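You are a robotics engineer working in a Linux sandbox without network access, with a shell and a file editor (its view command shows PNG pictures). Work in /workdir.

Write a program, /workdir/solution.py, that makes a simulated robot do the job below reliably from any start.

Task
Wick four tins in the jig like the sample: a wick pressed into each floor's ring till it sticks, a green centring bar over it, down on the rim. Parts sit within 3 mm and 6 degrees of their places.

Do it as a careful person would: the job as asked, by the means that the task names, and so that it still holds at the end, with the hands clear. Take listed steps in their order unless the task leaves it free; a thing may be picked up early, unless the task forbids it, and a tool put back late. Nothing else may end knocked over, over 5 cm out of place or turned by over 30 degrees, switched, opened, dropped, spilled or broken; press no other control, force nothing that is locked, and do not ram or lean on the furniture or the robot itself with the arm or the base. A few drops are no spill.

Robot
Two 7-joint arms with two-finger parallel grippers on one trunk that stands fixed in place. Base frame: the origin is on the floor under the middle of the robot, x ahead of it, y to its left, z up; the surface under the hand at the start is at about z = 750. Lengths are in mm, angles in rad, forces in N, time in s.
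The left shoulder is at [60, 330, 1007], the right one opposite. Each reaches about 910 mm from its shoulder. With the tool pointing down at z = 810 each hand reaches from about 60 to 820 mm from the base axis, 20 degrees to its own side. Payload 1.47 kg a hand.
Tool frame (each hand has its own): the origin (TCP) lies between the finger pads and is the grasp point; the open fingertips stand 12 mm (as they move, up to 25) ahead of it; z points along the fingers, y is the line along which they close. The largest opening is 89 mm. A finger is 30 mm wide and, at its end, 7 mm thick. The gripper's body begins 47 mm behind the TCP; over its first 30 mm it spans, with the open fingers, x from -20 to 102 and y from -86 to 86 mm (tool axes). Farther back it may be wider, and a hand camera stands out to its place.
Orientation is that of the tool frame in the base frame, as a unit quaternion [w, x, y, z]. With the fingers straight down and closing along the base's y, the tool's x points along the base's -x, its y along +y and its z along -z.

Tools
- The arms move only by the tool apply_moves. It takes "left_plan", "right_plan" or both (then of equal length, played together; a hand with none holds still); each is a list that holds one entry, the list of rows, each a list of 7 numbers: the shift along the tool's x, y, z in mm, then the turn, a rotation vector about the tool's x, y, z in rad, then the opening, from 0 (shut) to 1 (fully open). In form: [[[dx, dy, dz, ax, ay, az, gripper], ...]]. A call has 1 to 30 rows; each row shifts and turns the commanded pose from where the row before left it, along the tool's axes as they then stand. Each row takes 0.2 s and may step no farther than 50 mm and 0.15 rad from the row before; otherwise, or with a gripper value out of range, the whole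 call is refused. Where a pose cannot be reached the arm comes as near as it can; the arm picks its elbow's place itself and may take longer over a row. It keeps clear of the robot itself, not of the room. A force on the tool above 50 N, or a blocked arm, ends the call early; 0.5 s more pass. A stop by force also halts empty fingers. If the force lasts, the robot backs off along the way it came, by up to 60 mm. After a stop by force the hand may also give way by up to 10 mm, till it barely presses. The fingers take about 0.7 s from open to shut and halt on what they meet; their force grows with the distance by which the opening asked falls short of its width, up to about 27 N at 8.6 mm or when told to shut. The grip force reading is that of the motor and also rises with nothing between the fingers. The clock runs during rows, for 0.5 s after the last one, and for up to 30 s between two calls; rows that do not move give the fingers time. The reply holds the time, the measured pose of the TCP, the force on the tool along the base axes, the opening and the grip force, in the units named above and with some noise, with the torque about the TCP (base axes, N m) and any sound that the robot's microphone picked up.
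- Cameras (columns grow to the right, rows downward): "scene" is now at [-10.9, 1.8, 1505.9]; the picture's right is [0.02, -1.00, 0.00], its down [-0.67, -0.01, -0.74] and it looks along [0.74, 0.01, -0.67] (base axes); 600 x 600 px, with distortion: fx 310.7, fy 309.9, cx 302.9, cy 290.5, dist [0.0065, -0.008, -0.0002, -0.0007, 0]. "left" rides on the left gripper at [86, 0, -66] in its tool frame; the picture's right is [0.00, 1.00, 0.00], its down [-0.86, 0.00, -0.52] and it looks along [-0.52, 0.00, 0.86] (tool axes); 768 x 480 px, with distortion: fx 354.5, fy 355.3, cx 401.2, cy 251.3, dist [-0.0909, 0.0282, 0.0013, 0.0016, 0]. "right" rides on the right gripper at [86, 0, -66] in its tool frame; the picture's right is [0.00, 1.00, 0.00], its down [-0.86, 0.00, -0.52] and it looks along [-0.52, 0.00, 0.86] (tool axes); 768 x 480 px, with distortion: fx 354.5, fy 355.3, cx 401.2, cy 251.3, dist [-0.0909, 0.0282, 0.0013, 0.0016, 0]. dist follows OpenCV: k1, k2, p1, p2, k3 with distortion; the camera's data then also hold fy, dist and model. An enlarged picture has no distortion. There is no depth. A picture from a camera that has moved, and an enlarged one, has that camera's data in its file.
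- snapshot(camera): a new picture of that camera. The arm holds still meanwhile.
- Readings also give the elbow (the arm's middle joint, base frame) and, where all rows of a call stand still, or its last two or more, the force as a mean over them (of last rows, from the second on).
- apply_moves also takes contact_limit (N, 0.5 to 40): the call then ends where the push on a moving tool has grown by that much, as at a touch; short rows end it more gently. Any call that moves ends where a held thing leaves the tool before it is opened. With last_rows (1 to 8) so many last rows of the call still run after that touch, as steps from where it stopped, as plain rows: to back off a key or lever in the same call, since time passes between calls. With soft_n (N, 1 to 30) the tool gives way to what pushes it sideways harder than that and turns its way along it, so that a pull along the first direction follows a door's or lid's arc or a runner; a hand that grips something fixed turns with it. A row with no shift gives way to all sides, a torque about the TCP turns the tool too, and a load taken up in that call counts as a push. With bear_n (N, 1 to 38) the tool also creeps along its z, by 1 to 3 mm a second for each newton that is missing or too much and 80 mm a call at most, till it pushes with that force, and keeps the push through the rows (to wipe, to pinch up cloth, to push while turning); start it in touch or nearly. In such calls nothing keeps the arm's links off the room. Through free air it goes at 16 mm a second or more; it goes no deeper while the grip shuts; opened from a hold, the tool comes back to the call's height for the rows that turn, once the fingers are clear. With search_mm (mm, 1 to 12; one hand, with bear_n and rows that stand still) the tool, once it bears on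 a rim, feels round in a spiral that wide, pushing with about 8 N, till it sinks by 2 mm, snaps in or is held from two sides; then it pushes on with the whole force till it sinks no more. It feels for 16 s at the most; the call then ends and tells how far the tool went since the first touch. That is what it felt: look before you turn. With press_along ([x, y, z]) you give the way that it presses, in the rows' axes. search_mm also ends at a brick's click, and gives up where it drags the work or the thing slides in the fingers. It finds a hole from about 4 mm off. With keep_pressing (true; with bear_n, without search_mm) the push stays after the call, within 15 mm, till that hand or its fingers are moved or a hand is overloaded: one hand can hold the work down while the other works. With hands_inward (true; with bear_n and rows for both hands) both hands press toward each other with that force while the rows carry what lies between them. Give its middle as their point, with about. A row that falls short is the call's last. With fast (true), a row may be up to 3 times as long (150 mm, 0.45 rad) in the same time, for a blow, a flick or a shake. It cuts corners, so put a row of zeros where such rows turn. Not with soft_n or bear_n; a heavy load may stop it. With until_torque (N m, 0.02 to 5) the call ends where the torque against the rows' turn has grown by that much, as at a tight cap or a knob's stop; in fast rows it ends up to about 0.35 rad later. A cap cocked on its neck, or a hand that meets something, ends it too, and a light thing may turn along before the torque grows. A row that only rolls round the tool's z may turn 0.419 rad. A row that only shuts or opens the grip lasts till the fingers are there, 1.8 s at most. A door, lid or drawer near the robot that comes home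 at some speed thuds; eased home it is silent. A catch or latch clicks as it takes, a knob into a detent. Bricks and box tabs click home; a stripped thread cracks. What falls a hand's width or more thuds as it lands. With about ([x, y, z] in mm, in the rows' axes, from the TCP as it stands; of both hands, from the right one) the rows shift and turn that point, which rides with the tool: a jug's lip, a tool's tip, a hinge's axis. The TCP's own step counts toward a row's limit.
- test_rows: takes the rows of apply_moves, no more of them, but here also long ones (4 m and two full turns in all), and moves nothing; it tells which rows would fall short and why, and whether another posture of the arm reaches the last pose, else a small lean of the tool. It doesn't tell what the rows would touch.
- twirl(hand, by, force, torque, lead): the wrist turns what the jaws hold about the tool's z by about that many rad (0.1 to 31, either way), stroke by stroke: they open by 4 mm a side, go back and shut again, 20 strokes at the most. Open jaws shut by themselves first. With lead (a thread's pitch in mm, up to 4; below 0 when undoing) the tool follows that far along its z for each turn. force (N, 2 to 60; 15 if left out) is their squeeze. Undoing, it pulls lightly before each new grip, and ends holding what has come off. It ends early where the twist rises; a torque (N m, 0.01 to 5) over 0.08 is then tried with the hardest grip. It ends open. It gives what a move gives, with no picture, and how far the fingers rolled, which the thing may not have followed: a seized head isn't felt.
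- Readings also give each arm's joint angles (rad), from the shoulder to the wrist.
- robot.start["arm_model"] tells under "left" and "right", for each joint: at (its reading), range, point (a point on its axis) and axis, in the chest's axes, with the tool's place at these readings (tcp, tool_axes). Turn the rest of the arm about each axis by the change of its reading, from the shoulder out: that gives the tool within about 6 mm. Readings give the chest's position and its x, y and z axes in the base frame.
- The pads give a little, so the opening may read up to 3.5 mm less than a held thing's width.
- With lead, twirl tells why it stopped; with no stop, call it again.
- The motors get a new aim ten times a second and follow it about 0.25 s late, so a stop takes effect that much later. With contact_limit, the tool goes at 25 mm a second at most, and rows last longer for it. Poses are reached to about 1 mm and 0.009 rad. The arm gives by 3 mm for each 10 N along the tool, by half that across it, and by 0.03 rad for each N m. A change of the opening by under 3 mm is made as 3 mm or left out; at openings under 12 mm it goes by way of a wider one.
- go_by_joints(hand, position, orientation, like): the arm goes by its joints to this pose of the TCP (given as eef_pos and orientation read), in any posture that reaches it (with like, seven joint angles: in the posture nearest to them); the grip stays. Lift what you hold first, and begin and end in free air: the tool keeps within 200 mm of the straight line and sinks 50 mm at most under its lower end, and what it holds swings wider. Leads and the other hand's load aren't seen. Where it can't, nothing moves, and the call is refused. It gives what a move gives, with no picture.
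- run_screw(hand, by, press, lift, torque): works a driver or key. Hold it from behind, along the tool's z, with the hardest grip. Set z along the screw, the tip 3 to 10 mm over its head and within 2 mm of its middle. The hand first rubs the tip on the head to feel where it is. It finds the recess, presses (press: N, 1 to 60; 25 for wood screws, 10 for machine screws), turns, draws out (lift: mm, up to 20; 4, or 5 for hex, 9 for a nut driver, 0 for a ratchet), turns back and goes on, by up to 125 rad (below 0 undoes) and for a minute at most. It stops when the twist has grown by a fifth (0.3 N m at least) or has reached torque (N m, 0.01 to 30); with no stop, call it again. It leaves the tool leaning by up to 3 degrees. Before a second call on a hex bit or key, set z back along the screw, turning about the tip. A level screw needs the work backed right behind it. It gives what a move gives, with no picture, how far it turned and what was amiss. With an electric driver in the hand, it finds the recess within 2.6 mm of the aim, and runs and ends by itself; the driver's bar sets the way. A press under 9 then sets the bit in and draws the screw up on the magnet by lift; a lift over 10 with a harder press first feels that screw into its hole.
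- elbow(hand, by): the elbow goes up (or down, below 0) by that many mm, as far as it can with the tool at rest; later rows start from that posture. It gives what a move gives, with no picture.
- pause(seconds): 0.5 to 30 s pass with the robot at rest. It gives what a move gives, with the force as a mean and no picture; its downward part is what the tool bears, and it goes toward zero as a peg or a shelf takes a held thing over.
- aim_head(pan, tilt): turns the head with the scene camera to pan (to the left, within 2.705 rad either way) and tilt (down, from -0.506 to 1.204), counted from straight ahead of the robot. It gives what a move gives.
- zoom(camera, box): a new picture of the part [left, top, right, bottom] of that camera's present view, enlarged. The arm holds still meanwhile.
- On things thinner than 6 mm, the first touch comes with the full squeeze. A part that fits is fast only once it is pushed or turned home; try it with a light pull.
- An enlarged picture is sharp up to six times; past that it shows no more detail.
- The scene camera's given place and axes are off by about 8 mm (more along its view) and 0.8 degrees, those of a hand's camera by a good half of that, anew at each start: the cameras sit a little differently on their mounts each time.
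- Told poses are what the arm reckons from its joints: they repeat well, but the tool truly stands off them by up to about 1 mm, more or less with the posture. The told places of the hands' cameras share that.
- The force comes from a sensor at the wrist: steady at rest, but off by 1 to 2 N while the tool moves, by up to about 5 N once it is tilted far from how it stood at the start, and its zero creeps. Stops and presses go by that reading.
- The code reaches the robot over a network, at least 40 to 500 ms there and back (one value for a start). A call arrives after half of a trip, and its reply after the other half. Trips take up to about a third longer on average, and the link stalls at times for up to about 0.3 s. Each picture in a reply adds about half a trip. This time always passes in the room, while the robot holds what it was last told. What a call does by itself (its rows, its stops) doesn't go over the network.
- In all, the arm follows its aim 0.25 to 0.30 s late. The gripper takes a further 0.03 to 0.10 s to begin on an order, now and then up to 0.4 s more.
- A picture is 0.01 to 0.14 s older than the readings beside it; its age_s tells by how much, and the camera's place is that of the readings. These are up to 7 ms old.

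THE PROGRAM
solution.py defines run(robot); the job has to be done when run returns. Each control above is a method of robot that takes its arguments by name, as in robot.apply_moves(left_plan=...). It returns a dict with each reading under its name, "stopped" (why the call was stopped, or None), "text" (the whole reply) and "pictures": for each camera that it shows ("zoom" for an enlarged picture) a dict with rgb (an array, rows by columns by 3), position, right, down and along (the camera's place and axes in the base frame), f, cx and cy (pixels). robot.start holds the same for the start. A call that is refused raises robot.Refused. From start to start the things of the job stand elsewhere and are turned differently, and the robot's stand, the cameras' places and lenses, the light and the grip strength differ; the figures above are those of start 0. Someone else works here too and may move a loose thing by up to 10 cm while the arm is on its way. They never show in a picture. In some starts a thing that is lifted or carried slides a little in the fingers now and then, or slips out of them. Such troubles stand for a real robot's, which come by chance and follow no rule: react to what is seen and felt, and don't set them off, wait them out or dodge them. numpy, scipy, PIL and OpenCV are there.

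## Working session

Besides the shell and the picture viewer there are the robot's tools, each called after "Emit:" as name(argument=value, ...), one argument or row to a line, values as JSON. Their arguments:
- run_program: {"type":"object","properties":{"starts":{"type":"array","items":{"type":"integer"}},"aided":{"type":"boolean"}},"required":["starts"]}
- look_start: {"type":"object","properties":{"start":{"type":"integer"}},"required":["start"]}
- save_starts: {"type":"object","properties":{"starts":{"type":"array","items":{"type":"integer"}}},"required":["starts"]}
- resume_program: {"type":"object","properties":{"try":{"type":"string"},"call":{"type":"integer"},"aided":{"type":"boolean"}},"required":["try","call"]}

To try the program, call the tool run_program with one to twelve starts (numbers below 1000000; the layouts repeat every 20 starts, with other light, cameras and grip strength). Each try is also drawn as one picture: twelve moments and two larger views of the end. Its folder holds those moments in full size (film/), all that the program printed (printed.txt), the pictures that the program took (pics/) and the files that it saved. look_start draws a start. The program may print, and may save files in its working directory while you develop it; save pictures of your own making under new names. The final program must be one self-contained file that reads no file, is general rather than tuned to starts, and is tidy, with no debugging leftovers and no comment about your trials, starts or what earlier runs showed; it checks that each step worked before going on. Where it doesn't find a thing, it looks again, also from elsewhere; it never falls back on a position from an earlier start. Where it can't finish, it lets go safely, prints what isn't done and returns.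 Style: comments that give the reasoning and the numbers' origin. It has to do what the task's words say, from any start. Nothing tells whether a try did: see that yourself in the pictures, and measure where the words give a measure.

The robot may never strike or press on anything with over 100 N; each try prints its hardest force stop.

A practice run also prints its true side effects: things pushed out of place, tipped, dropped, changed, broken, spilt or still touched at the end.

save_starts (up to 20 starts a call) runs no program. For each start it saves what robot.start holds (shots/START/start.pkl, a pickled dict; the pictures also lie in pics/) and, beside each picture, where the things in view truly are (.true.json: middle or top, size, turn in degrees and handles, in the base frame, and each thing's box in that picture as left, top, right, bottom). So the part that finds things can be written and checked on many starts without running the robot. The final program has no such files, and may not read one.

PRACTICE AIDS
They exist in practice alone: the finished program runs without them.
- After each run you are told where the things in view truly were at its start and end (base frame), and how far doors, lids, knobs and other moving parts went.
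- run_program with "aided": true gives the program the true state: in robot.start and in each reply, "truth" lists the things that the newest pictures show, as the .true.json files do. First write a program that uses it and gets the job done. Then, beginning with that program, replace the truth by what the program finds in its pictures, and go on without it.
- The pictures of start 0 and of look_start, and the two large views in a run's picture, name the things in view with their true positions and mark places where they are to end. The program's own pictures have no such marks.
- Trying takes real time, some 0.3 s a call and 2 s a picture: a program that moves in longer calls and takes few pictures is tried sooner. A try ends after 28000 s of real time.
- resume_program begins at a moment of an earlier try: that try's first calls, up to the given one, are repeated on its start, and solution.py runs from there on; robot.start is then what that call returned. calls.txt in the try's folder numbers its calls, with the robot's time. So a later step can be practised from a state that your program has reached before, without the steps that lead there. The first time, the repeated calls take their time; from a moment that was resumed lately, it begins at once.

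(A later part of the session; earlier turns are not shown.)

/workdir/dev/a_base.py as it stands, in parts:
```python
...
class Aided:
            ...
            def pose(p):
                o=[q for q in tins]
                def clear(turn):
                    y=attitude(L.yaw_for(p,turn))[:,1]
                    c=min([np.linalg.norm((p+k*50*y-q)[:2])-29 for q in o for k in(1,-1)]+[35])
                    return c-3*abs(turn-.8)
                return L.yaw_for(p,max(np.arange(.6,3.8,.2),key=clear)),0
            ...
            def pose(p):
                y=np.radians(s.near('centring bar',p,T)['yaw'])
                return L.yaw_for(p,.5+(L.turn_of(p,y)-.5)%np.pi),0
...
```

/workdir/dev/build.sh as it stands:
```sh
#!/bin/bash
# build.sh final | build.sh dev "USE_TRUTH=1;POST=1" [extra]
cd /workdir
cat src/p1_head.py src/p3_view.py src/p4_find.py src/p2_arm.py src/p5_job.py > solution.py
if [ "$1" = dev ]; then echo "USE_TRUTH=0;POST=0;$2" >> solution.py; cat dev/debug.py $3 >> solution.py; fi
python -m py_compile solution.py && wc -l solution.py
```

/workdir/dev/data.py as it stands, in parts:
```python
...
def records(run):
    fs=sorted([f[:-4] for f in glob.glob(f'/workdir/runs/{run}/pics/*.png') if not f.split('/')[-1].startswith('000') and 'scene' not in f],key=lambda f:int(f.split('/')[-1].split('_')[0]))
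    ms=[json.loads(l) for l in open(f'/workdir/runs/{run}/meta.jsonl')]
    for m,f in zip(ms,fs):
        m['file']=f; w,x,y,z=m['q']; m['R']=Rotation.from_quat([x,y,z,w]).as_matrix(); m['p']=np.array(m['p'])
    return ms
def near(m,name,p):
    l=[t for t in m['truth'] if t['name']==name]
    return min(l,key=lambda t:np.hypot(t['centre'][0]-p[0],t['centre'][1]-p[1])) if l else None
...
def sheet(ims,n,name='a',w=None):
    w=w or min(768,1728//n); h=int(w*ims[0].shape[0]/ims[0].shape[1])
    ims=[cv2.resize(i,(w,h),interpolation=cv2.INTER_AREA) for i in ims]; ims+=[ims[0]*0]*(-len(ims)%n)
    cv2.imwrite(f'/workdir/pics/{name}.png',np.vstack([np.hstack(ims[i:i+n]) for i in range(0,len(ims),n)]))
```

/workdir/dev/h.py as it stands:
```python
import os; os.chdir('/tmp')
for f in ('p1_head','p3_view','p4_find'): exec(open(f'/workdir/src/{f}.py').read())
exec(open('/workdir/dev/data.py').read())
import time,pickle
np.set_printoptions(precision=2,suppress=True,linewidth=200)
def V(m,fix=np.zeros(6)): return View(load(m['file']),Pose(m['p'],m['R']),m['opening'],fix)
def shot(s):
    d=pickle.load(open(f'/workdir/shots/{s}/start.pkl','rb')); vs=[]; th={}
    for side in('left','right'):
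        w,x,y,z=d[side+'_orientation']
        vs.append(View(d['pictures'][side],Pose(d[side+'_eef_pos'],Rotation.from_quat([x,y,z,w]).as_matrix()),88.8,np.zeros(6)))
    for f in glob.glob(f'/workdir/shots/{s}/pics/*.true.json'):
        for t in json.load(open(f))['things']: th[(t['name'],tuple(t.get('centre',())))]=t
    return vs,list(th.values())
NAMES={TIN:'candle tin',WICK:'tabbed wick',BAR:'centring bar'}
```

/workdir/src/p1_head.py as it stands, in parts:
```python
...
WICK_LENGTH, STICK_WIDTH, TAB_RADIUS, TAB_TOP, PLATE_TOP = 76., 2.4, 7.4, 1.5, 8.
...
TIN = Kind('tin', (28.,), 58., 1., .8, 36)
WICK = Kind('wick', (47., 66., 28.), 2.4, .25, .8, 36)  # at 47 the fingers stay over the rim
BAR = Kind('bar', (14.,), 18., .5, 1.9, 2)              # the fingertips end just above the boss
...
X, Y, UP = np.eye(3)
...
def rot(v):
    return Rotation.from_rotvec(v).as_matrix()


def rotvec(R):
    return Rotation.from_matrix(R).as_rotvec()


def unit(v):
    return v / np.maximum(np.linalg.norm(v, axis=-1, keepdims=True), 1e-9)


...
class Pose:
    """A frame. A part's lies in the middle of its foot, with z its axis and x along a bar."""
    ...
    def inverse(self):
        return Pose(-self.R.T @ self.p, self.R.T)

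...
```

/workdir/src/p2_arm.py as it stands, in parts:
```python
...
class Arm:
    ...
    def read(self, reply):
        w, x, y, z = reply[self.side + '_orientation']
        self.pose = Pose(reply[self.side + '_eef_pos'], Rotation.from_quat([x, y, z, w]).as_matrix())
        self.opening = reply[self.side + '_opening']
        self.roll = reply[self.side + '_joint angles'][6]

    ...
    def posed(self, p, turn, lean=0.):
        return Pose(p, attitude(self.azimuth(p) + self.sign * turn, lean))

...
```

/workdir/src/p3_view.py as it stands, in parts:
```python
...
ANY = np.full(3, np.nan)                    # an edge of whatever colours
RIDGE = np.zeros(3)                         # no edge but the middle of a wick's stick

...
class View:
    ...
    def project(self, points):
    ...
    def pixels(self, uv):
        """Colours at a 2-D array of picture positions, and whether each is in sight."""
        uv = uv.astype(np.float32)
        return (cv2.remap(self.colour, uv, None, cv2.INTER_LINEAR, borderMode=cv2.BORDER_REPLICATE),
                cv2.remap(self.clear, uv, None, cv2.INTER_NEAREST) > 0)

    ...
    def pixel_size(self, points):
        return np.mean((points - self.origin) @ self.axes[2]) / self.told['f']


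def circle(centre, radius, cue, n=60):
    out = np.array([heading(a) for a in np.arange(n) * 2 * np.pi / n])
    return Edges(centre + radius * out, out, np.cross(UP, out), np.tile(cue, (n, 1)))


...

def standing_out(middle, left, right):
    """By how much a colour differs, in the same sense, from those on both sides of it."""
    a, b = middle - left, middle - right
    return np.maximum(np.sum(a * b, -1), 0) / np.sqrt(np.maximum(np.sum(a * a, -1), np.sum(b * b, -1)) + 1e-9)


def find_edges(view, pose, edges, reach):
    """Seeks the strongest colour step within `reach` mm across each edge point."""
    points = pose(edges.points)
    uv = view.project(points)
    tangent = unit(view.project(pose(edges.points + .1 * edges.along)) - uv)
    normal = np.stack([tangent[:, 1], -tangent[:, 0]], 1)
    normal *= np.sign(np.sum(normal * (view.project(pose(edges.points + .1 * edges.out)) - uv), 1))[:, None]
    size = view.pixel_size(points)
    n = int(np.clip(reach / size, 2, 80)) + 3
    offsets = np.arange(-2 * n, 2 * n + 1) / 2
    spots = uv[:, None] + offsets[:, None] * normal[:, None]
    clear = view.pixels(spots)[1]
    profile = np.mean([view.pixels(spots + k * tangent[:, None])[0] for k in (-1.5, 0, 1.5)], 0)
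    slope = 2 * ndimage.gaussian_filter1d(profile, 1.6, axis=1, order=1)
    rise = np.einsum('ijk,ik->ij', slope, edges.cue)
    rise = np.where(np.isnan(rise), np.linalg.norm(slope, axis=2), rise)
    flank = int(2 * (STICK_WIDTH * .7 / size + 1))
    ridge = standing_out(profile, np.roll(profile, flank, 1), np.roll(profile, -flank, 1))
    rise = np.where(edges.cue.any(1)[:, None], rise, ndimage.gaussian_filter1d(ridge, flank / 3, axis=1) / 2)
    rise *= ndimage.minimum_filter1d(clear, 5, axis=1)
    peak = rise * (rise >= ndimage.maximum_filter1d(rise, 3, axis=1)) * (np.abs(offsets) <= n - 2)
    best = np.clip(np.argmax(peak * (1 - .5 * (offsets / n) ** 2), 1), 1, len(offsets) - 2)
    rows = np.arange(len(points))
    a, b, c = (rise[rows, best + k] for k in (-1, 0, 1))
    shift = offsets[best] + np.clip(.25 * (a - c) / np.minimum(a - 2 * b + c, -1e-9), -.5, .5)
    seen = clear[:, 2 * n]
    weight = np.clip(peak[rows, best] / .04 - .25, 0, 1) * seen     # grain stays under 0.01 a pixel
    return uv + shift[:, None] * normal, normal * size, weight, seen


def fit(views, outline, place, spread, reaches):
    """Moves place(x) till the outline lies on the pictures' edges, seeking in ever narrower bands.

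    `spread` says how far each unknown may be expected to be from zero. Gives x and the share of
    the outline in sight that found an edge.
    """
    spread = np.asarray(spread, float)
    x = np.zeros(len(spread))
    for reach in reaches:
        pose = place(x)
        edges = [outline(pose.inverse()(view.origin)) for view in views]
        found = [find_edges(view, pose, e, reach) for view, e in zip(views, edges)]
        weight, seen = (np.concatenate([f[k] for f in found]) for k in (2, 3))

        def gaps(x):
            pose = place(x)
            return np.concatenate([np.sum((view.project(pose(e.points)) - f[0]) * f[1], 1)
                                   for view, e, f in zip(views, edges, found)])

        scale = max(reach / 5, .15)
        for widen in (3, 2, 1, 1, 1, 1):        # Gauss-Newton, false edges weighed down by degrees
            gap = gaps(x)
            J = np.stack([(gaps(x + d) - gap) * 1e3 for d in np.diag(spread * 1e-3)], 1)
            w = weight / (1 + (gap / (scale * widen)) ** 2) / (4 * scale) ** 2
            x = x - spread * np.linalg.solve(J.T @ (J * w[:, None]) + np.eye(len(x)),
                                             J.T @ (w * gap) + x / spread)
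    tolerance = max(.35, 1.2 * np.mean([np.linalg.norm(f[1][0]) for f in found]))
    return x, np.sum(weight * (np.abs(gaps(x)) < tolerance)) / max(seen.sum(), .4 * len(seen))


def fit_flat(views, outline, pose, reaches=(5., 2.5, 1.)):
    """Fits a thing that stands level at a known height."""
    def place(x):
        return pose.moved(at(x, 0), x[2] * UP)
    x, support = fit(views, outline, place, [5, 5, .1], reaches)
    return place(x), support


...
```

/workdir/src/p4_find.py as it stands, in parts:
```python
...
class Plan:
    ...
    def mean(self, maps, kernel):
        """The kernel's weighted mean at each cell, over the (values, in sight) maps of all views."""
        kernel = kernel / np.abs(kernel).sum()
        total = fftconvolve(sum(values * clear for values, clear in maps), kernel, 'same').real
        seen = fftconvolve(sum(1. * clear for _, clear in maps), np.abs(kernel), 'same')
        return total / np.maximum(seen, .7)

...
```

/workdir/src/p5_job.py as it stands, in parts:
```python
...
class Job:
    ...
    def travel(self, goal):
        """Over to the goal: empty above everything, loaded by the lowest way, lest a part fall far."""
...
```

```bash
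cd /workdir; grep -v "^    #" runs/029_start19/log.txt | cut -c1-200 | sed -n 1,85p
```

```text
find_and_calibrate (1.2s): [515.6 141.4 770.5] yaw 0.001 fix [-1.  -2.1  1.8] [ 7.3 -0.1 -2.9] sup=0.82
take_stock (0.1s): 
  loose [tin [331.  216.  748.5] tilt 0.0 err [ 0.   0.  -1.5] truetilt 0]
        [tin [489.  405.  748.5] tilt 0.0 err [ 0.   0.  -1.5] truetilt 0]
        [tin [482.  306.  748.5] tilt 0.0 err [ 0.   0.  -1.5] truetilt 0]
        [tin [393.  401.  748.5] tilt 0.0 err [ 0.   0.  -1.5] truetilt 0]
        [wick [523.  -27.  756.5] tilt 0.0 err [ 0.   0.  -1.5] truetilt 0]
        [wick [524.  -65.  756.5] tilt 0.0 err [ 0.   0.  -1.5] truetilt 0]
        [wick [ 524.  -103.   756.5] tilt 0.0 err [ 0.   0.  -1.5] truetilt 0]
        [wick [ 525.  -141.   756.5] tilt 0.0 err [ 0.   0.  -1.5] truetilt 0]
        [bar [369.  104.  748.5] tilt 0.0 err [ 0.   0.  -1.5] truetilt 0]
        [bar [ 365.  -165.   748.5] tilt 0.0 err [ 0.   0.  -1.5] truetilt 0]
        [bar [ 427.  -119.   748.5] tilt 0.0 err [ 0.   0.  -1.5] truetilt 0]
        [bar [404.  -32.  748.5] tilt 0.0 err [ 0.   0.  -1.5] truetilt 0]
  seated 
         
         
         
choose_grasp tin (0.0s): [331.  216.  794.5] turn 0.80 lean 0.00
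measure tin where it was (0.0s): [tin [331.7 217.6 748.5] tilt 0.0 err [ 0.7  1.6 -1.5] truetilt 0] x=[0.71 1.58 0.  ] sup=0.88
measure tin between the fingers (0.0s): [tin [331.6 217.5 748.5] tilt 0.0 err [ 0.6  1.5 -1.5] truetilt 0] x=[-0.07 -0.07  0.  ] sup=0.84
check_hold (0.0s): [tin [562.3 188.3 776.3] tilt 0.3 err [ 0.4  0.2 -1.7] truetilt 0] x=[-0.73  0.46 -0.13  0.  ] sup=0.86
lower (0.0s): over [0.4 0.4 0. ]
measure tin in its place (0.0s): [tin [563.4 190.1 760.5] tilt 0.0 err [ 0.4  2.1 -1.5] truetilt 0] x=[-0.12  0.7   0.  ] sup=1.00
set_tin (0.2s): 
choose_grasp tin (0.0s): [482.  306.  794.5] turn 0.88 lean 0.00
measure tin where it was (0.0s): [tin [482.1 308.2 748.5] tilt 0.0 err [ 0.1  2.2 -1.5] truetilt 0] x=[ 0.13  2.24 -0.  ] sup=0.91
measure tin between the fingers (0.0s): [tin [482.1 308.  748.5] tilt 0.0 err [ 0.1  2.  -1.5] truetilt 0] x=[-0.07 -0.26 -0.  ] sup=1.00
check_hold (0.0s): [tin [468.  188.2 776.5] tilt 0.1 err [ 1.   1.2 -1.5] truetilt 0] x=[-0.28  0.41  0.35 -0.01] sup=0.92
lower (0.0s): over [-0.   0.4 -0.2]
measure tin in its place (0.0s): [tin [467.4 189.4 760.5] tilt 0.0 err [ 0.4  1.4 -1.5] truetilt 0] x=[-0.7   0.19  0.01] sup=0.99
set_tin (0.2s): 
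choose_grasp tin (0.0s): [393.  401.  794.5] turn 0.65 lean 0.00
measure tin where it was (0.0s): [tin [393.8 402.1 748.5] tilt 0.0 err [ 0.8  1.1 -1.5] truetilt 0] x=[0.8  1.06 0.  ] sup=0.88
measure tin between the fingers (0.0s): [tin [394.  402.4 748.5] tilt 0.0 err [ 1.   1.4 -1.5] truetilt 0] x=[0.18 0.3  0.  ] sup=0.88
check_hold (0.0s): [tin [563.   93.3 777. ] tilt 0.1 err [ 2.   0.3 -1. ] truetilt 0] x=[ 0.27  0.34  0.33 -0.  ] sup=0.91
lower (0.0s): over [0.4 0.2 0.5]
measure tin in its place (0.0s): [tin [562.7  94.5 760.5] tilt 0.0 err [ 0.7  1.5 -1.5] truetilt 0] x=[-0.93  0.34 -0.  ] sup=0.92
set_tin (0.2s): 
choose_grasp tin (0.0s): [489.  405.  794.5] turn 0.80 lean 0.00
measure tin where it was (0.0s): [tin [489.1 407.3 748.5] tilt 0.0 err [ 0.1  2.3 -1.5] truetilt 0] x=[0.09 2.33 0.  ] sup=0.99
measure tin between the fingers (0.0s): [tin [489.4 406.9 748.5] tilt 0.0 err [ 0.4  1.9 -1.5] truetilt 0] x=[ 0.35 -0.39  0.  ] sup=0.98
check_hold (0.0s): [tin [468.8  94.1 776.7] tilt 0.2 err [ 1.8  1.2 -1.3] truetilt 0] x=[-0.31  0.13  0.18 -0.01] sup=0.99
lower (0.0s): over [-0.3 -0.1  0.2]
measure tin in its place (0.0s): [tin [467.9  93.8 760.5] tilt 0.0 err [ 0.9  1.8 -1.5] truetilt 0] x=[ 0.06 -0.01  0.  ] sup=1.00
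set_tin (0.3s): 
choose_grasp wick (0.1s): [523.  -27.  821.5] turn 2.25 lean 0.00
measure wick where it was (0.0s): [wick [523.9 -25.6 756.5] tilt 0.0 err [ 0.9  1.4 -1.5] truetilt 0] x=[ 0.94  1.45 -0.  ] sup=0.51
measure wick between the fingers (0.0s): [wick [524.1 -25.5 756.5] tilt 0.0 err [ 1.1  1.5 -1.5] truetilt 0] x=[ 0.13  0.02 -0.  ] sup=0.43
check_hold (0.0s): [wick [563.  190.6 808. ] tilt 0.3 err [ 1.2  1.7 -2. ] truetilt 0] x=[-0.03  0.08  0.09 -0.01] sup=0.81
measure tin in its pocket (0.0s): [tin [563.6 189.8 760.5] tilt 0.0 err [ 0.6  1.8 -1.5] truetilt 0] x=[ 0.15 -0.2   0.  ] sup=1.00
press_in (0.0s): F 6.0 roll 0 over [-0.1 -0.2 -0.7] tilt [    1.4     0.  -1000. ] [-3.1 -1.2] [wick [563.5 189.7 762.8] tilt 0.2 err [ 0.4  0.6 -2.2] truetilt 0]
choose_grasp wick (0.0s): [563.5 189.6 828.5] turn 0.80 lean 0.00
rim_rise tin (0.0s): x=[ 0.19 -0.33 -0.54] sup=0.95 [tin [563.8 189.5 760. ] tilt 0.0 err [ 0.8  1.5 -2. ] truetilt 0]
rim_rise tin (0.0s): x=[ 0.2  -0.36 -0.32] sup=0.95 [tin [563.8 189.5 760.2] tilt 0.0 err [ 0.8  1.5 -1.8] truetilt 0]
find_tab (0.0s): [wick [562.5 189.9 777.1] tilt 0.4 err [ 0.7  1.1 -1.9] truetilt 0] x=[-0.16  0.08  0.  ] sup=0.83
measure tin in its pocket (0.0s): [tin [563.7 189.3 760.5] tilt 0.0 err [ 0.7  1.3 -1.5] truetilt 0] x=[ 0.14 -0.57  0.  ] sup=0.90
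press_in (0.0s): F 1.5 roll 0.0 over [-0.8 -0.2 -1.2] tilt [   -1.9     0.  -1000. ] [7.  4.4] [wick [562.9 189.1 762.3] tilt 0.5 err [-0.8  0.2 -2.7] truetilt 0]
choose_grasp wick (0.0s): [564.5 189.5 828.5] turn 0.79 lean 0.00
rim_rise tin (0.0s): x=[ 0.65  0.44 -0.4 ] sup=0.95 [tin [564.4 189.7 760.1] tilt 0.0 err [ 1.4  1.7 -1.9] truetilt 0]
rim_rise tin (0.0s): x=[0.37 0.51 4.26] sup=0.98 [tin [564.1 189.8 764.8] tilt 0.0 err [ 1.1  1.8 -2.2] truetilt 0]
!! measure wick in its place: the wick is not in its place x=[-0.53  0.88  0.  ] sup=0.20
!! set_wick: the wick is not in its place x=[-0.53  0.88  0.  ] sup=0.20
free_hand (0.0s): 
take_stock (0.1s): 
  loose [wick [524.  -65.  756.5] tilt 0.0 err [ 0.   0.  -1.5] truetilt 0]
        [wick [ 524.  -103.   756.5] tilt 0.0 err [ 0.   0.  -1.5] truetilt 0]
        [wick [ 525.  -141.   756.5] tilt 0.0 err [ 0.   0.  -1.5] truetilt 0]
        [bar [369.  104.  748.5] tilt 0.0 err [ 0.   0.  -1.5] truetilt 0]
        [bar [ 365.  -165.   748.5] tilt 0.0 err [ 0.   0.  -1.5] truetilt 0]
        [bar [ 427.  -119.   748.5] tilt 0.0 err [ 0.   0.  -1.5] truetilt 0]
        [bar [404.  -32.  748.5] tilt 0.0 err [ 0.   0.  -1.5] truetilt 0]
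  seated [tin [563.  188.  760.5] tilt 0.0 err [ 0.   0.  -1.5] truetilt 0] [wick [564.  188.  763.5] tilt 0.0 err [ 0.   0.  -1.5] truetilt 0]
         [tin [467.  188.  760.5] tilt 0.0 err [ 0.   0.  -1.5] truetilt 0]
         [tin [562.   93.  760.5] tilt 0.0 err [ 0.   0.  -1.5] truetilt 0]
         [tin [467.   92.  760.5] tilt 0.0 err [ 0.   0.  -1.5] truetilt 0]
choose_grasp wick (0.0s): [564.  188.  828.5] turn 0.85 lean 0.00
!! measure wick where it was: the wick is not where it was x=[-1.03  1.48  0.  ] sup=0.13
!! set_wick: the wick is not where it was x=[-1.03  1.48  0.  ] sup=0.13
free_hand (0.0s): 
take_stock (0.1s): 
  loose [wick [524.  -65.  756.5] tilt 0.0 err [ 0.   0.  -1.5] truetilt 0]
        [wick [ 524.  -103.   756.5] tilt 0.0 err [ 0.   0.  -1.5] truetilt 0]
        [wick [ 525.  -141.   756.5] tilt 0.0 err [ 0.   0.  -1.5] truetilt 0]
        [bar [369.  104.  748.5] tilt 0.0 err [ 0.   0.  -1.5] truetilt 0]
```

```bash
cd /workdir; python - <<'E'
p='/workdir/src/p3_view.py'; s=open(p).read()
a=s.index("    size = view.pixel_size(points)"); b=s.index("def fit(views")
s=s[:a]+'''    size = view.pixel_size(points)
    n, flank = int(np.clip(reach / size, 2, 80)) + 1, int(.7 * STICK_WIDTH / size + 1.5)    # in pixels
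    offsets = np.arange(-2 * (n + 2 * flank), 2 * (n + 2 * flank) + 1) / 2
    spots = uv[:, None] + offsets[:, None] * normal[:, None]
    clear = view.pixels(spots)[1]
    profile = np.mean([view.pixels(spots + k * tangent[:, None])[0] for k in (-1.5, 0, 1.5)], 0)
    slope = 2 * ndimage.gaussian_filter1d(profile, 1.6, axis=1, order=1)
    rise = np.einsum('ijk,ik->ij', slope, edges.cue)
    rise = np.where(np.isnan(rise), np.linalg.norm(slope, axis=2), rise)
    ridge = standing_out(ndimage.uniform_filter1d(profile, flank, axis=1),
                         np.roll(profile, 2 * flank, 1), np.roll(profile, -2 * flank, 1))
    rise = np.where(edges.cue.any(1)[:, None], rise, ndimage.gaussian_filter1d(ridge, flank / 2, axis=1) / 2)
    rise *= ndimage.minimum_filter1d(clear, 5, axis=1)
    peak = rise * (rise >= ndimage.maximum_filter1d(rise, 3, axis=1)) * (np.abs(offsets) <= n)
    best = np.clip(np.argmax(peak * (1 - .5 * (offsets / (n + 2)) ** 2), 1), 1, len(offsets) - 2)
    rows = np.arange(len(points))
    a, b, c = (rise[rows, best + k] for k in (-1, 0, 1))
    shift = offsets[best] + np.clip(.25 * (a - c) / np.minimum(a - 2 * b + c, -1e-9), -.5, .5)
    seen = clear[:, len(offsets) // 2]
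    weight = np.clip(peak[rows, best] / .04 - .25, 0, 1) * seen     # grain stays under 0.01 a pixel
    return uv + shift[:, None] * normal, normal * size, weight, seen


'''+s[b:]
open(p,'w').write(s)
E
cat >> dev/h.py <<'E'
def W(m): return V(m,np.array(m['fix']))
def tpose(m,kind,p=None):
    t=near(m,NAMES[kind],m['p'] if p is None else p); j=[x for x in m['truth'] if x['name']=='wicking jig']
    off=np.array(m['jig'][:3])-j[0]['centre']-11*UP if j and m.get('jig') else np.array([0,0,m['jig'][2]-772])
    return Pose(np.array(t['centre'])-{TIN:21,WICK:38,BAR:8}[kind]*UP+off,rot(UP*np.radians(t['yaw'])))
def show(view,outline,pose,reach=1.,k=1):
    im=np.ascontiguousarray(view.told['rgb'][:,:,::-1]).copy()
    e=outline(pose.inverse()(view.origin)); uv,_,w,seen=find_edges(view,pose,e,reach)
    for u in view.project(pose(e.points)): cv2.circle(im,tuple(np.clip(u,-1e4,1e4).round().astype(int)),1,(0,255,0),-1)
    for u,x in zip(uv,w):
        if x>.2: cv2.circle(im,tuple(u.round().astype(int)),2,(255,0,255),-1)
    return im
E
cat > /tmp/t.py <<'E'
exec(open('/workdir/dev/h.py').read())
ms=records('029_start19'); ims=[]
for m in [m for m in ms if m['tag'].startswith(('measure wick','find_tab'))][:6]:
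    p=tpose(m,WICK); v=W(m); o=stick_outline if 762<p.p[2]<766 else wick_outline
    q,s=fit_flat([v],o,p,(8,4,2,1)); print(m['tag'],q.p-p.p,s); ims.append(show(v,o,q))
sheet(ims,3)
E
python /tmp/t.py
```

```text
measure wick where it was [0.56 0.08 0.  ] 0.8635434943306095
measure wick between the fingers [0.67 0.03 0.  ] 0.5487209151855067
find_tab [-0.48 -0.61  0.  ] 0.750346127495339
measure wick in its place [-0.18  0.3   0.  ] 0.3333333333333333
measure wick where it was [-0.1   0.14  0.  ] 0.3333333333333333
measure wick where it was [-0.36  0.51  0.  ] 0.43201234911878905
```

View /workdir/pics/a.png

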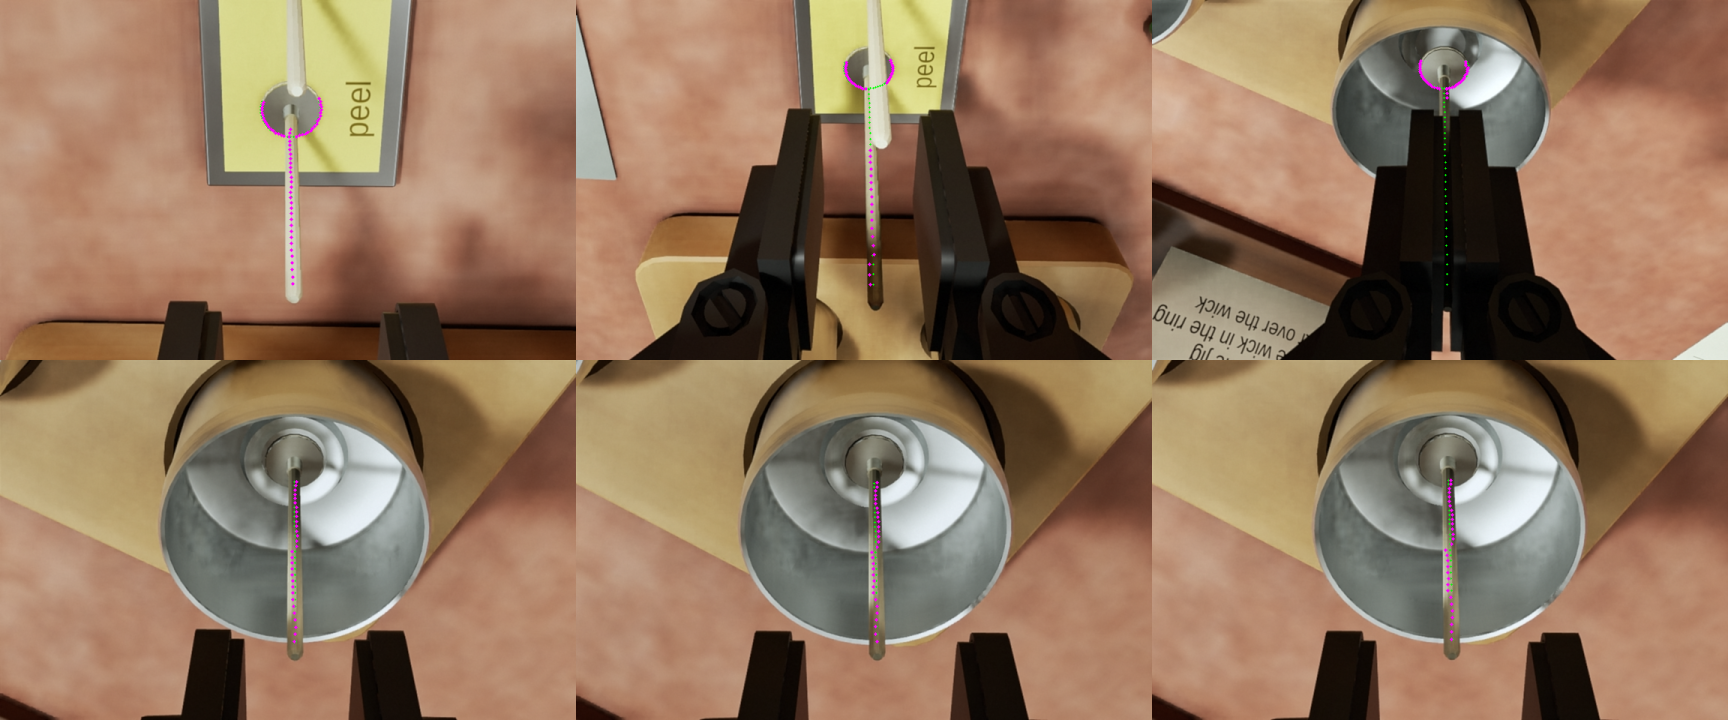

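```bash
cd /workdir; python - <<'E'
p='/workdir/src/p3_view.py'; s=open(p).read()
a=s.index("def standing_out"); b=s.index("def fit(views")
s=s[:a]+'''def find_edges(view, pose, edges, reach):
    """Seeks the strongest colour step within `reach` mm across each edge point."""
    points = pose(edges.points)
    uv = view.project(points)
    tangent = unit(view.project(pose(edges.points + .1 * edges.along)) - uv)
    normal = np.stack([tangent[:, 1], -tangent[:, 0]], 1)
    normal *= np.sign(np.sum(normal * (view.project(pose(edges.points + .1 * edges.out)) - uv), 1))[:, None]
    size = view.pixel_size(points)[:, None]
    n, stick = int(np.clip(reach / size.mean(), 2, 80)) + 1, np.round(STICK_WIDTH / size).astype(int)
    offsets = np.arange(-2 * n - stick.max() - 4, 2 * n + stick.max() + 5) / 2      # in pixels
    spots = uv[:, None] + offsets[:, None] * normal[:, None]
    clear = view.pixels(spots)[1]
    profile = np.mean([view.pixels(spots + k * tangent[:, None])[0] for k in (-1.5, 0, 1.5)], 0)
    slope = 2 * ndimage.gaussian_filter1d(profile, 1.6, axis=1, order=1)
    rise, steep = np.einsum('ijk,ik->ij', slope, edges.cue), np.linalg.norm(slope, axis=2)
    left, right = (np.take_along_axis(steep, (np.arange(len(offsets)) + k) % len(offsets), 1) for k in (-stick, stick))
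    rise = np.where(edges.cue.any(1)[:, None], np.where(np.isnan(rise), steep, rise), np.sqrt(left * right))
    rise *= ndimage.minimum_filter1d(clear, 5, axis=1)
    peak = rise * (rise >= ndimage.maximum_filter1d(rise, 3, axis=1)) * (np.abs(offsets) <= n)
    best = np.clip(np.argmax(peak * (1 - .5 * (offsets / (n + 2)) ** 2), 1), 1, len(offsets) - 2)
    rows = np.arange(len(points))
    a, b, c = (rise[rows, best + k] for k in (-1, 0, 1))
    shift = offsets[best] + np.clip(.25 * (a - c) / np.minimum(a - 2 * b + c, -1e-9), -.5, .5)
    seen = clear[:, len(offsets) // 2]
    weight = np.clip(peak[rows, best] / .04 - .25, 0, 1) * seen     # grain stays under 0.01 a pixel
    return uv + shift[:, None] * normal, normal * size, weight, seen


'''+s[b:]
s=s.replace("return np.mean((points - self.origin) @ self.axes[2]) / self.told['f']","return np.maximum((points - self.origin) @ self.axes[2], 40.) / self.told['f']")
s=s.replace("RIDGE = np.zeros(3)                         # no edge but the middle of a wick's stick","PAIR = np.zeros(3)                          # two such edges, a wick's stick apart").replace("RIDGE","PAIR")
open(p,'w').write(s)
E
sed -i 's/o=stick_outline if 762<p.p\[2\]<766 else wick_outline/o=wick_outline/; s/(8,4,2,1)/(4,2,1)/' /tmp/t.py; python /tmp/t.py; grep -n -A22 "check_hold.*wick" runs/029_start19/log.txt | cut -c1-150 | head -50
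```

```text
measure wick where it was [0.44 0.06 0.  ] 0.9558823529411765
measure wick between the fingers [0.59 0.02 0.  ] 0.6359184992992702
find_tab [-0.44 -0.66  0.  ] 0.896353337096005
measure wick in its place [-0.16  0.27  0.  ] 0.8304291666101884
measure wick where it was [-0.2  0.1  0. ] 0.869658669210313
measure wick where it was [-0.05  0.53  0.  ] 0.8667832642574521
150:check_hold (0.0s): [wick [563.  190.6 808. ] tilt 0.3 err [ 1.2  1.7 -2. ] truetilt 0] x=[-0.03  0.08  0.09 -0.01] sup=0.81
151-    #101 l t=145.8 n=1 at=[563.2, 188.9, 874.2] F=[-0.1, 0.3, 0.3] op=2.3 J7=-1.96  
152-    #102 PIC measure tin in its pocket
153-measure tin in its pocket (0.0s): [tin [563.6 189.8 760.5] tilt 0.0 err [ 0.6  1.8 -1.5] truetilt 0] x=[ 0.15 -0.2   0.  ] sup=1.00
154-    #103 l t=148.1 n=8 at=[562.7, 189.9, 833.6] F=[0.0, -0.1, 0.3] op=2.3 J7=-1.918  
155-    #104 l t=148.9 n=1 at=[563.8, 188.9, 831.7] F=[0.0, -0.2, 0.4] op=2.3 J7=-1.913  
156-    #105 l t=149.7 n=1 at=[562.8, 189.3, 830.1] F=[0.2, -0.1, 0.0] op=2.3 J7=-1.911  
157-    #106 l t=150.4 n=1 at=[563.2, 189.9, 831.6] F=[-0.2, -0.1, 0.4] op=2.3 J7=-1.915  
158-    #107 l t=151.2 n=1 at=[562.5, 189.5, 828.9] F=[-0.5, 0.1, 0.3] op=2.3 J7=-1.911  
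159-    #108 l t=153.4 n=8 at=[562.9, 189.3, 827.9] F=[-2.2, 1.3, 7.1] op=2.3 J7=-1.909 {'bear_n': 6.0} 
160-    #109 l t=154.8 n=1 at=[562.8, 189.3, 827.8] F=[-0.1, 0.0, 0.2] op=15.8 J7=-1.909  
161-press_in (0.0s): F 6.0 roll 0 over [-0.1 -0.2 -0.7] tilt [    1.4     0.  -1000. ] [-3.1 -1.2] [wick [563.5 189.7 762.8] tilt 0.2 err [ 0.4  0.6 -
162-choose_grasp wick (0.0s): [563.5 189.6 828.5] turn 0.80 lean 0.00
163-    #110 l t=156.1 n=1 at=[562.8, 189.3, 827.8] F=[-0.2, 0.0, 0.3] op=2.3 J7=-1.909  
164-    #111 PIC rim_rise tin
165-rim_rise tin (0.0s): x=[ 0.19 -0.33 -0.54] sup=0.95 [tin [563.8 189.5 760. ] tilt 0.0 err [ 0.8  1.5 -2. ] truetilt 0]
166-    #112 l t=157.4 n=3 at=[562.1, 189.2, 828.8] F=[0.0, 0.3, 0.0] op=2.3 J7=-1.911  
167-    #113 PIC rim_rise tin
168-rim_rise tin (0.0s): x=[ 0.2  -0.36 -0.32] sup=0.95 [tin [563.8 189.5 760.2] tilt 0.0 err [ 0.8  1.5 -1.8] truetilt 0]
169-    #114 l t=158.7 n=3 at=[562.3, 189.7, 841.4] F=[0.0, 0.5, 0.3] op=2.3 J7=-1.93  
170-    #115 PIC find_tab
171-find_tab (0.0s): [wick [562.5 189.9 777.1] tilt 0.4 err [ 0.7  1.1 -1.9] truetilt 0] x=[-0.16  0.08  0.  ] sup=0.83
172-    #116 PIC measure tin in its pocket
```

View /workdir/pics/a.png

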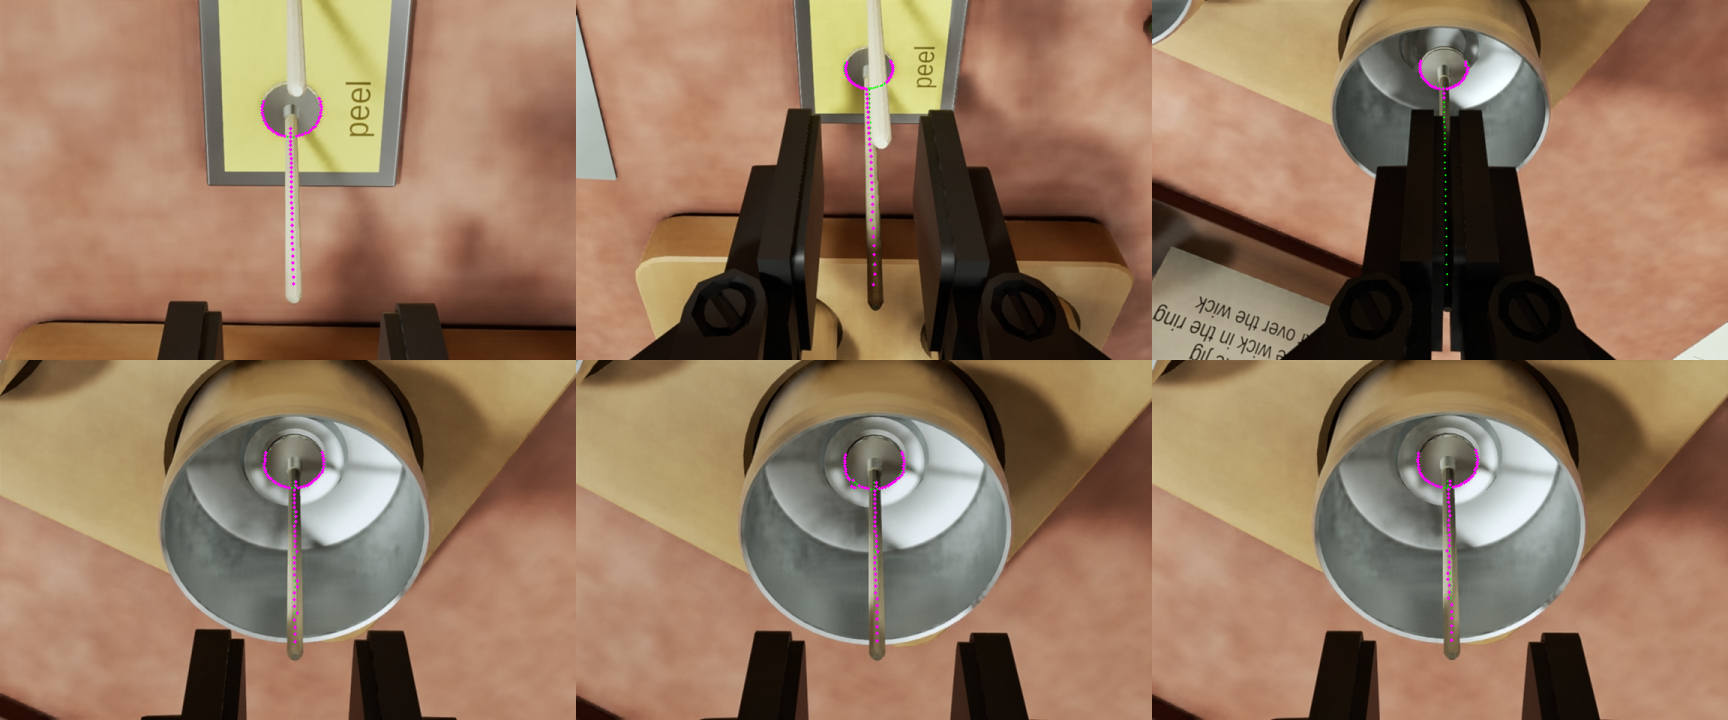

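```bash
cd /workdir; cat > dev/x1.py <<'E'
def run(robot):
    job = Job(robot); a = job.left
    base = a.posed(np.array([560, 190, 900.]), .8); job.travel(base)
    true = a.aim
    def go(tag, d, r=(0,0,0), n=1, rest=0):
        global cmd
        rows = [[*(np.array(d)/n), *(np.array(r)/n*1e-3), 1.]]*n + [[0,0,0,0,0,0,1.]]*rest
        for row in rows: cmd = cmd * Pose(row[:3], rot(row[3:6]))
        rep = robot.apply_moves(left_plan=[[list(map(float, x)) for x in rows]]); a.read(rep)
        e = cmd.inverse() * a.pose
        print(f'{tag:6}', e.p, (rotvec(e.R)*1e3).round(0), (np.array(rep['left_joint angles'])*1e3-j0).round().astype(int))
    global cmd; cmd = true; j0 = np.array(robot.pause(seconds=.5)['left_joint angles'])*1e3
    for k in range(2): go('zero', [0,0,0])
    for k in range(6): go('z.4', [0,0,.4])
    for k in range(3): go('z3', [0,0,3], n=1)
    for k in range(3): go('z3slow', [0,0,3], n=6, rest=2)
    for k in range(4): go('rx2', [0,0,0], [2,0,0])
    for k in range(4): go('ry-2', [0,0,0], [0,-2,0])
    for k in range(2): go('up', [0,0,-10], n=2); go('down', [0,0,10], n=5)
    for k in range(2): go('zero', [0,0,0], rest=5)
E
dev/build.sh dev "" dev/x1.py
```

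```text
1219 solution.py
```

Emit:
run_program(
  starts=[19],
  aided=true,
)

```text
start 19: the program ran to its end; ended at 34 s after 30 calls; force stops 0; side effects: none; picture: runs/030_start19/film.png
truly, at the start (base frame, mm): wicking jig middle [515.0, 140.0, 761.0], turned -90.0 degrees; candle tin middle [331.0, 216.0, 771.0], turned -157.0 degrees; tabbed wick middle [523.0, -27.0, 796.0], turned -89.0 degrees; centring bar middle [369.0, 104.0, 758.0], turned 113.0 degrees; candle tin middle [489.0, 405.0, 771.0], turned -144.0 degrees; tabbed wick middle [524.0, -65.0, 796.0], turned -89.0 degrees; centring bar middle [365.0, -165.0, 758.0], turned 75.0 degrees; candle tin middle [482.0, 306.0, 771.0], turned -73.0 degrees; tabbed wick middle [524.0, -103.0, 796.0], turned -89.0 degrees; centring bar middle [427.0, -119.0, 758.0], turned 73.0 degrees; candle tin middle [393.0, 401.0, 771.0], turned 89.0 degrees; tabbed wick middle [525.0, -141.0, 796.0], turned -89.0 degrees; centring bar middle [404.0, -32.0, 758.0], turned 156.0 degrees; wick plate middle [521.0, -84.0, 754.0], turned -89.0 degrees; sample board middle [735.0, 157.0, 793.0], turned -94.0 degrees; metal sheet middle [729.0, -138.0, 751.0], turned -93.0 degrees
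truly, at the end (base frame, mm): wicking jig middle [515.0, 140.0, 761.0], turned -90.0 degrees; candle tin middle [331.0, 216.0, 771.0], turned -157.0 degrees; tabbed wick middle [523.0, -27.0, 796.0], turned -89.0 degrees; centring bar middle [369.0, 104.0, 758.0], turned 113.0 degrees; candle tin middle [489.0, 405.0, 771.0], turned -144.0 degrees; tabbed wick middle [524.0, -65.0, 796.0], turned -89.0 degrees; centring bar middle [365.0, -165.0, 758.0], turned 75.0 degrees; candle tin middle [482.0, 306.0, 771.0], turned -73.0 degrees; tabbed wick middle [524.0, -103.0, 796.0], turned -89.0 degrees; centring bar middle [427.0, -119.0, 758.0], turned 73.0 degrees; candle tin middle [393.0, 401.0, 771.0], turned 89.0 degrees; tabbed wick middle [525.0, -141.0, 796.0], turned -89.0 degrees; centring bar middle [404.0, -32.0, 758.0], turned 156.0 degrees; sample board middle [735.0, 157.0, 793.0], turned -94.0 degrees; spray button middle [825.0, 206.0, 854.0], slid to -0.0 (shut 0.0, open 4.0); spray head middle [825.0, 206.0, 801.0], turned -50.0 degrees
truly, parts that move: spray button slides from 0 (shut) to 4 (open) mm: -0 at the start, -0 to -0 on the way, -0 at the end
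zero   [-0.  0.  0.] [ 1. -4.  1.] [0 2 0 0 0 0 0]
zero   [-0.  0.  0.] [ 1. -4.  1.] [0 2 0 0 0 0 0]
z.4    [0.1 0.1 0.1] [ 1. -4.  1.] [-2  2  0  2  1 -2  0]
z.4    [-0.1  0.1 -0.4] [ 1. -4.  1.] [-2  2  0  2  1 -2  0]
z.4    [-0.   0.  -0.8] [ 1. -4.  1.] [-2  2  0  2  1 -2  0]
z.4    [0.  0.2 0.3] [ 1. -4.  1.] [-2  3  0  4  1 -5  0]
z.4    [ 0.   0.2 -0.2] [ 1. -4.  1.] [-2  3  0  4  1 -5  0]
z.4    [-0.1  0.1  0.4] [ 1. -4.  1.] [-2  5  2  4  1 -7 -2]
z3     [-0.1  0.1 -0.4] [ 1. -4.  1.] [ -3   9   2   7   3 -14  -2]
z3     [0.1 0.4 0. ] [ 1. -2.  1.] [ -3  12   4  12   5 -23  -4]
z3     [0.4 0.4 0.1] [ 1. -2.  1.] [ -5  17   5  16   6 -29  -6]
z3slow [0.3 0.3 0. ] [ 1. -4.  1.] [ -5  21   5  19   8 -38  -6]
z3slow [0.2 0.2 0. ] [ 1. -4.  1.] [ -7  24   7  23  10 -45  -7]
z3slow [ 0.2 -0.  -0.1] [ 1. -4.  1.] [ -9  30   9  26  12 -52  -9]
rx2    [ 0.2 -0.  -0.2] [-1. -4.  1.] [ -9  30   9  26  12 -52  -9]
rx2    [ 0.2 -0.  -0.2] [-3. -4.  1.] [ -9  30   9  26  12 -52  -9]
rx2    [ 0.2 -0.  -0.2] [-5. -4.  1.] [ -9  30   9  26  12 -52  -9]
rx2    [ 0.2  0.1 -0.2] [0. 0. 1.] [-12  26  11  30  22 -57 -18]
ry-2   [ 0.2  0.1 -0.2] [0. 2. 1.] [-12  26  11  30  22 -57 -18]
ry-2   [ 0.2  0.1 -0.2] [0. 4. 1.] [-12  26  11  30  22 -57 -18]
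ry-2   [ 0.2  0.1 -0.2] [0. 6. 1.] [-12  26  11  30  22 -57 -18]
ry-2   [ 0.3 -0.2 -0.1] [-2.  1.  1.] [ -9  26  11  33  13 -61  -7]
up     [0.7 0.2 0.2] [-2.  1.  1.] [ -9   9  11  23   5 -36  -2]
down   [ 0.5 -0.5 -0.2] [-3.  3.  1.] [-12  26  14  31  12 -61  -7]
up     [ 0.5 -0.3  0.3] [-2.  1.  1.] [-12  10  14  21   5 -36  -2]
down   [ 0.4 -0.4 -0.3] [-3.  3.  1.] [-16  26  18  31  10 -61  -6]
zero   [ 0.4 -0.4 -0.3] [-2.  1.  1.] [-16  24  18  31  10 -61  -6]
zero   [ 0.4 -0.4 -0.3] [-2.  1.  1.] [-16  24  18  31  10 -61  -6]
```

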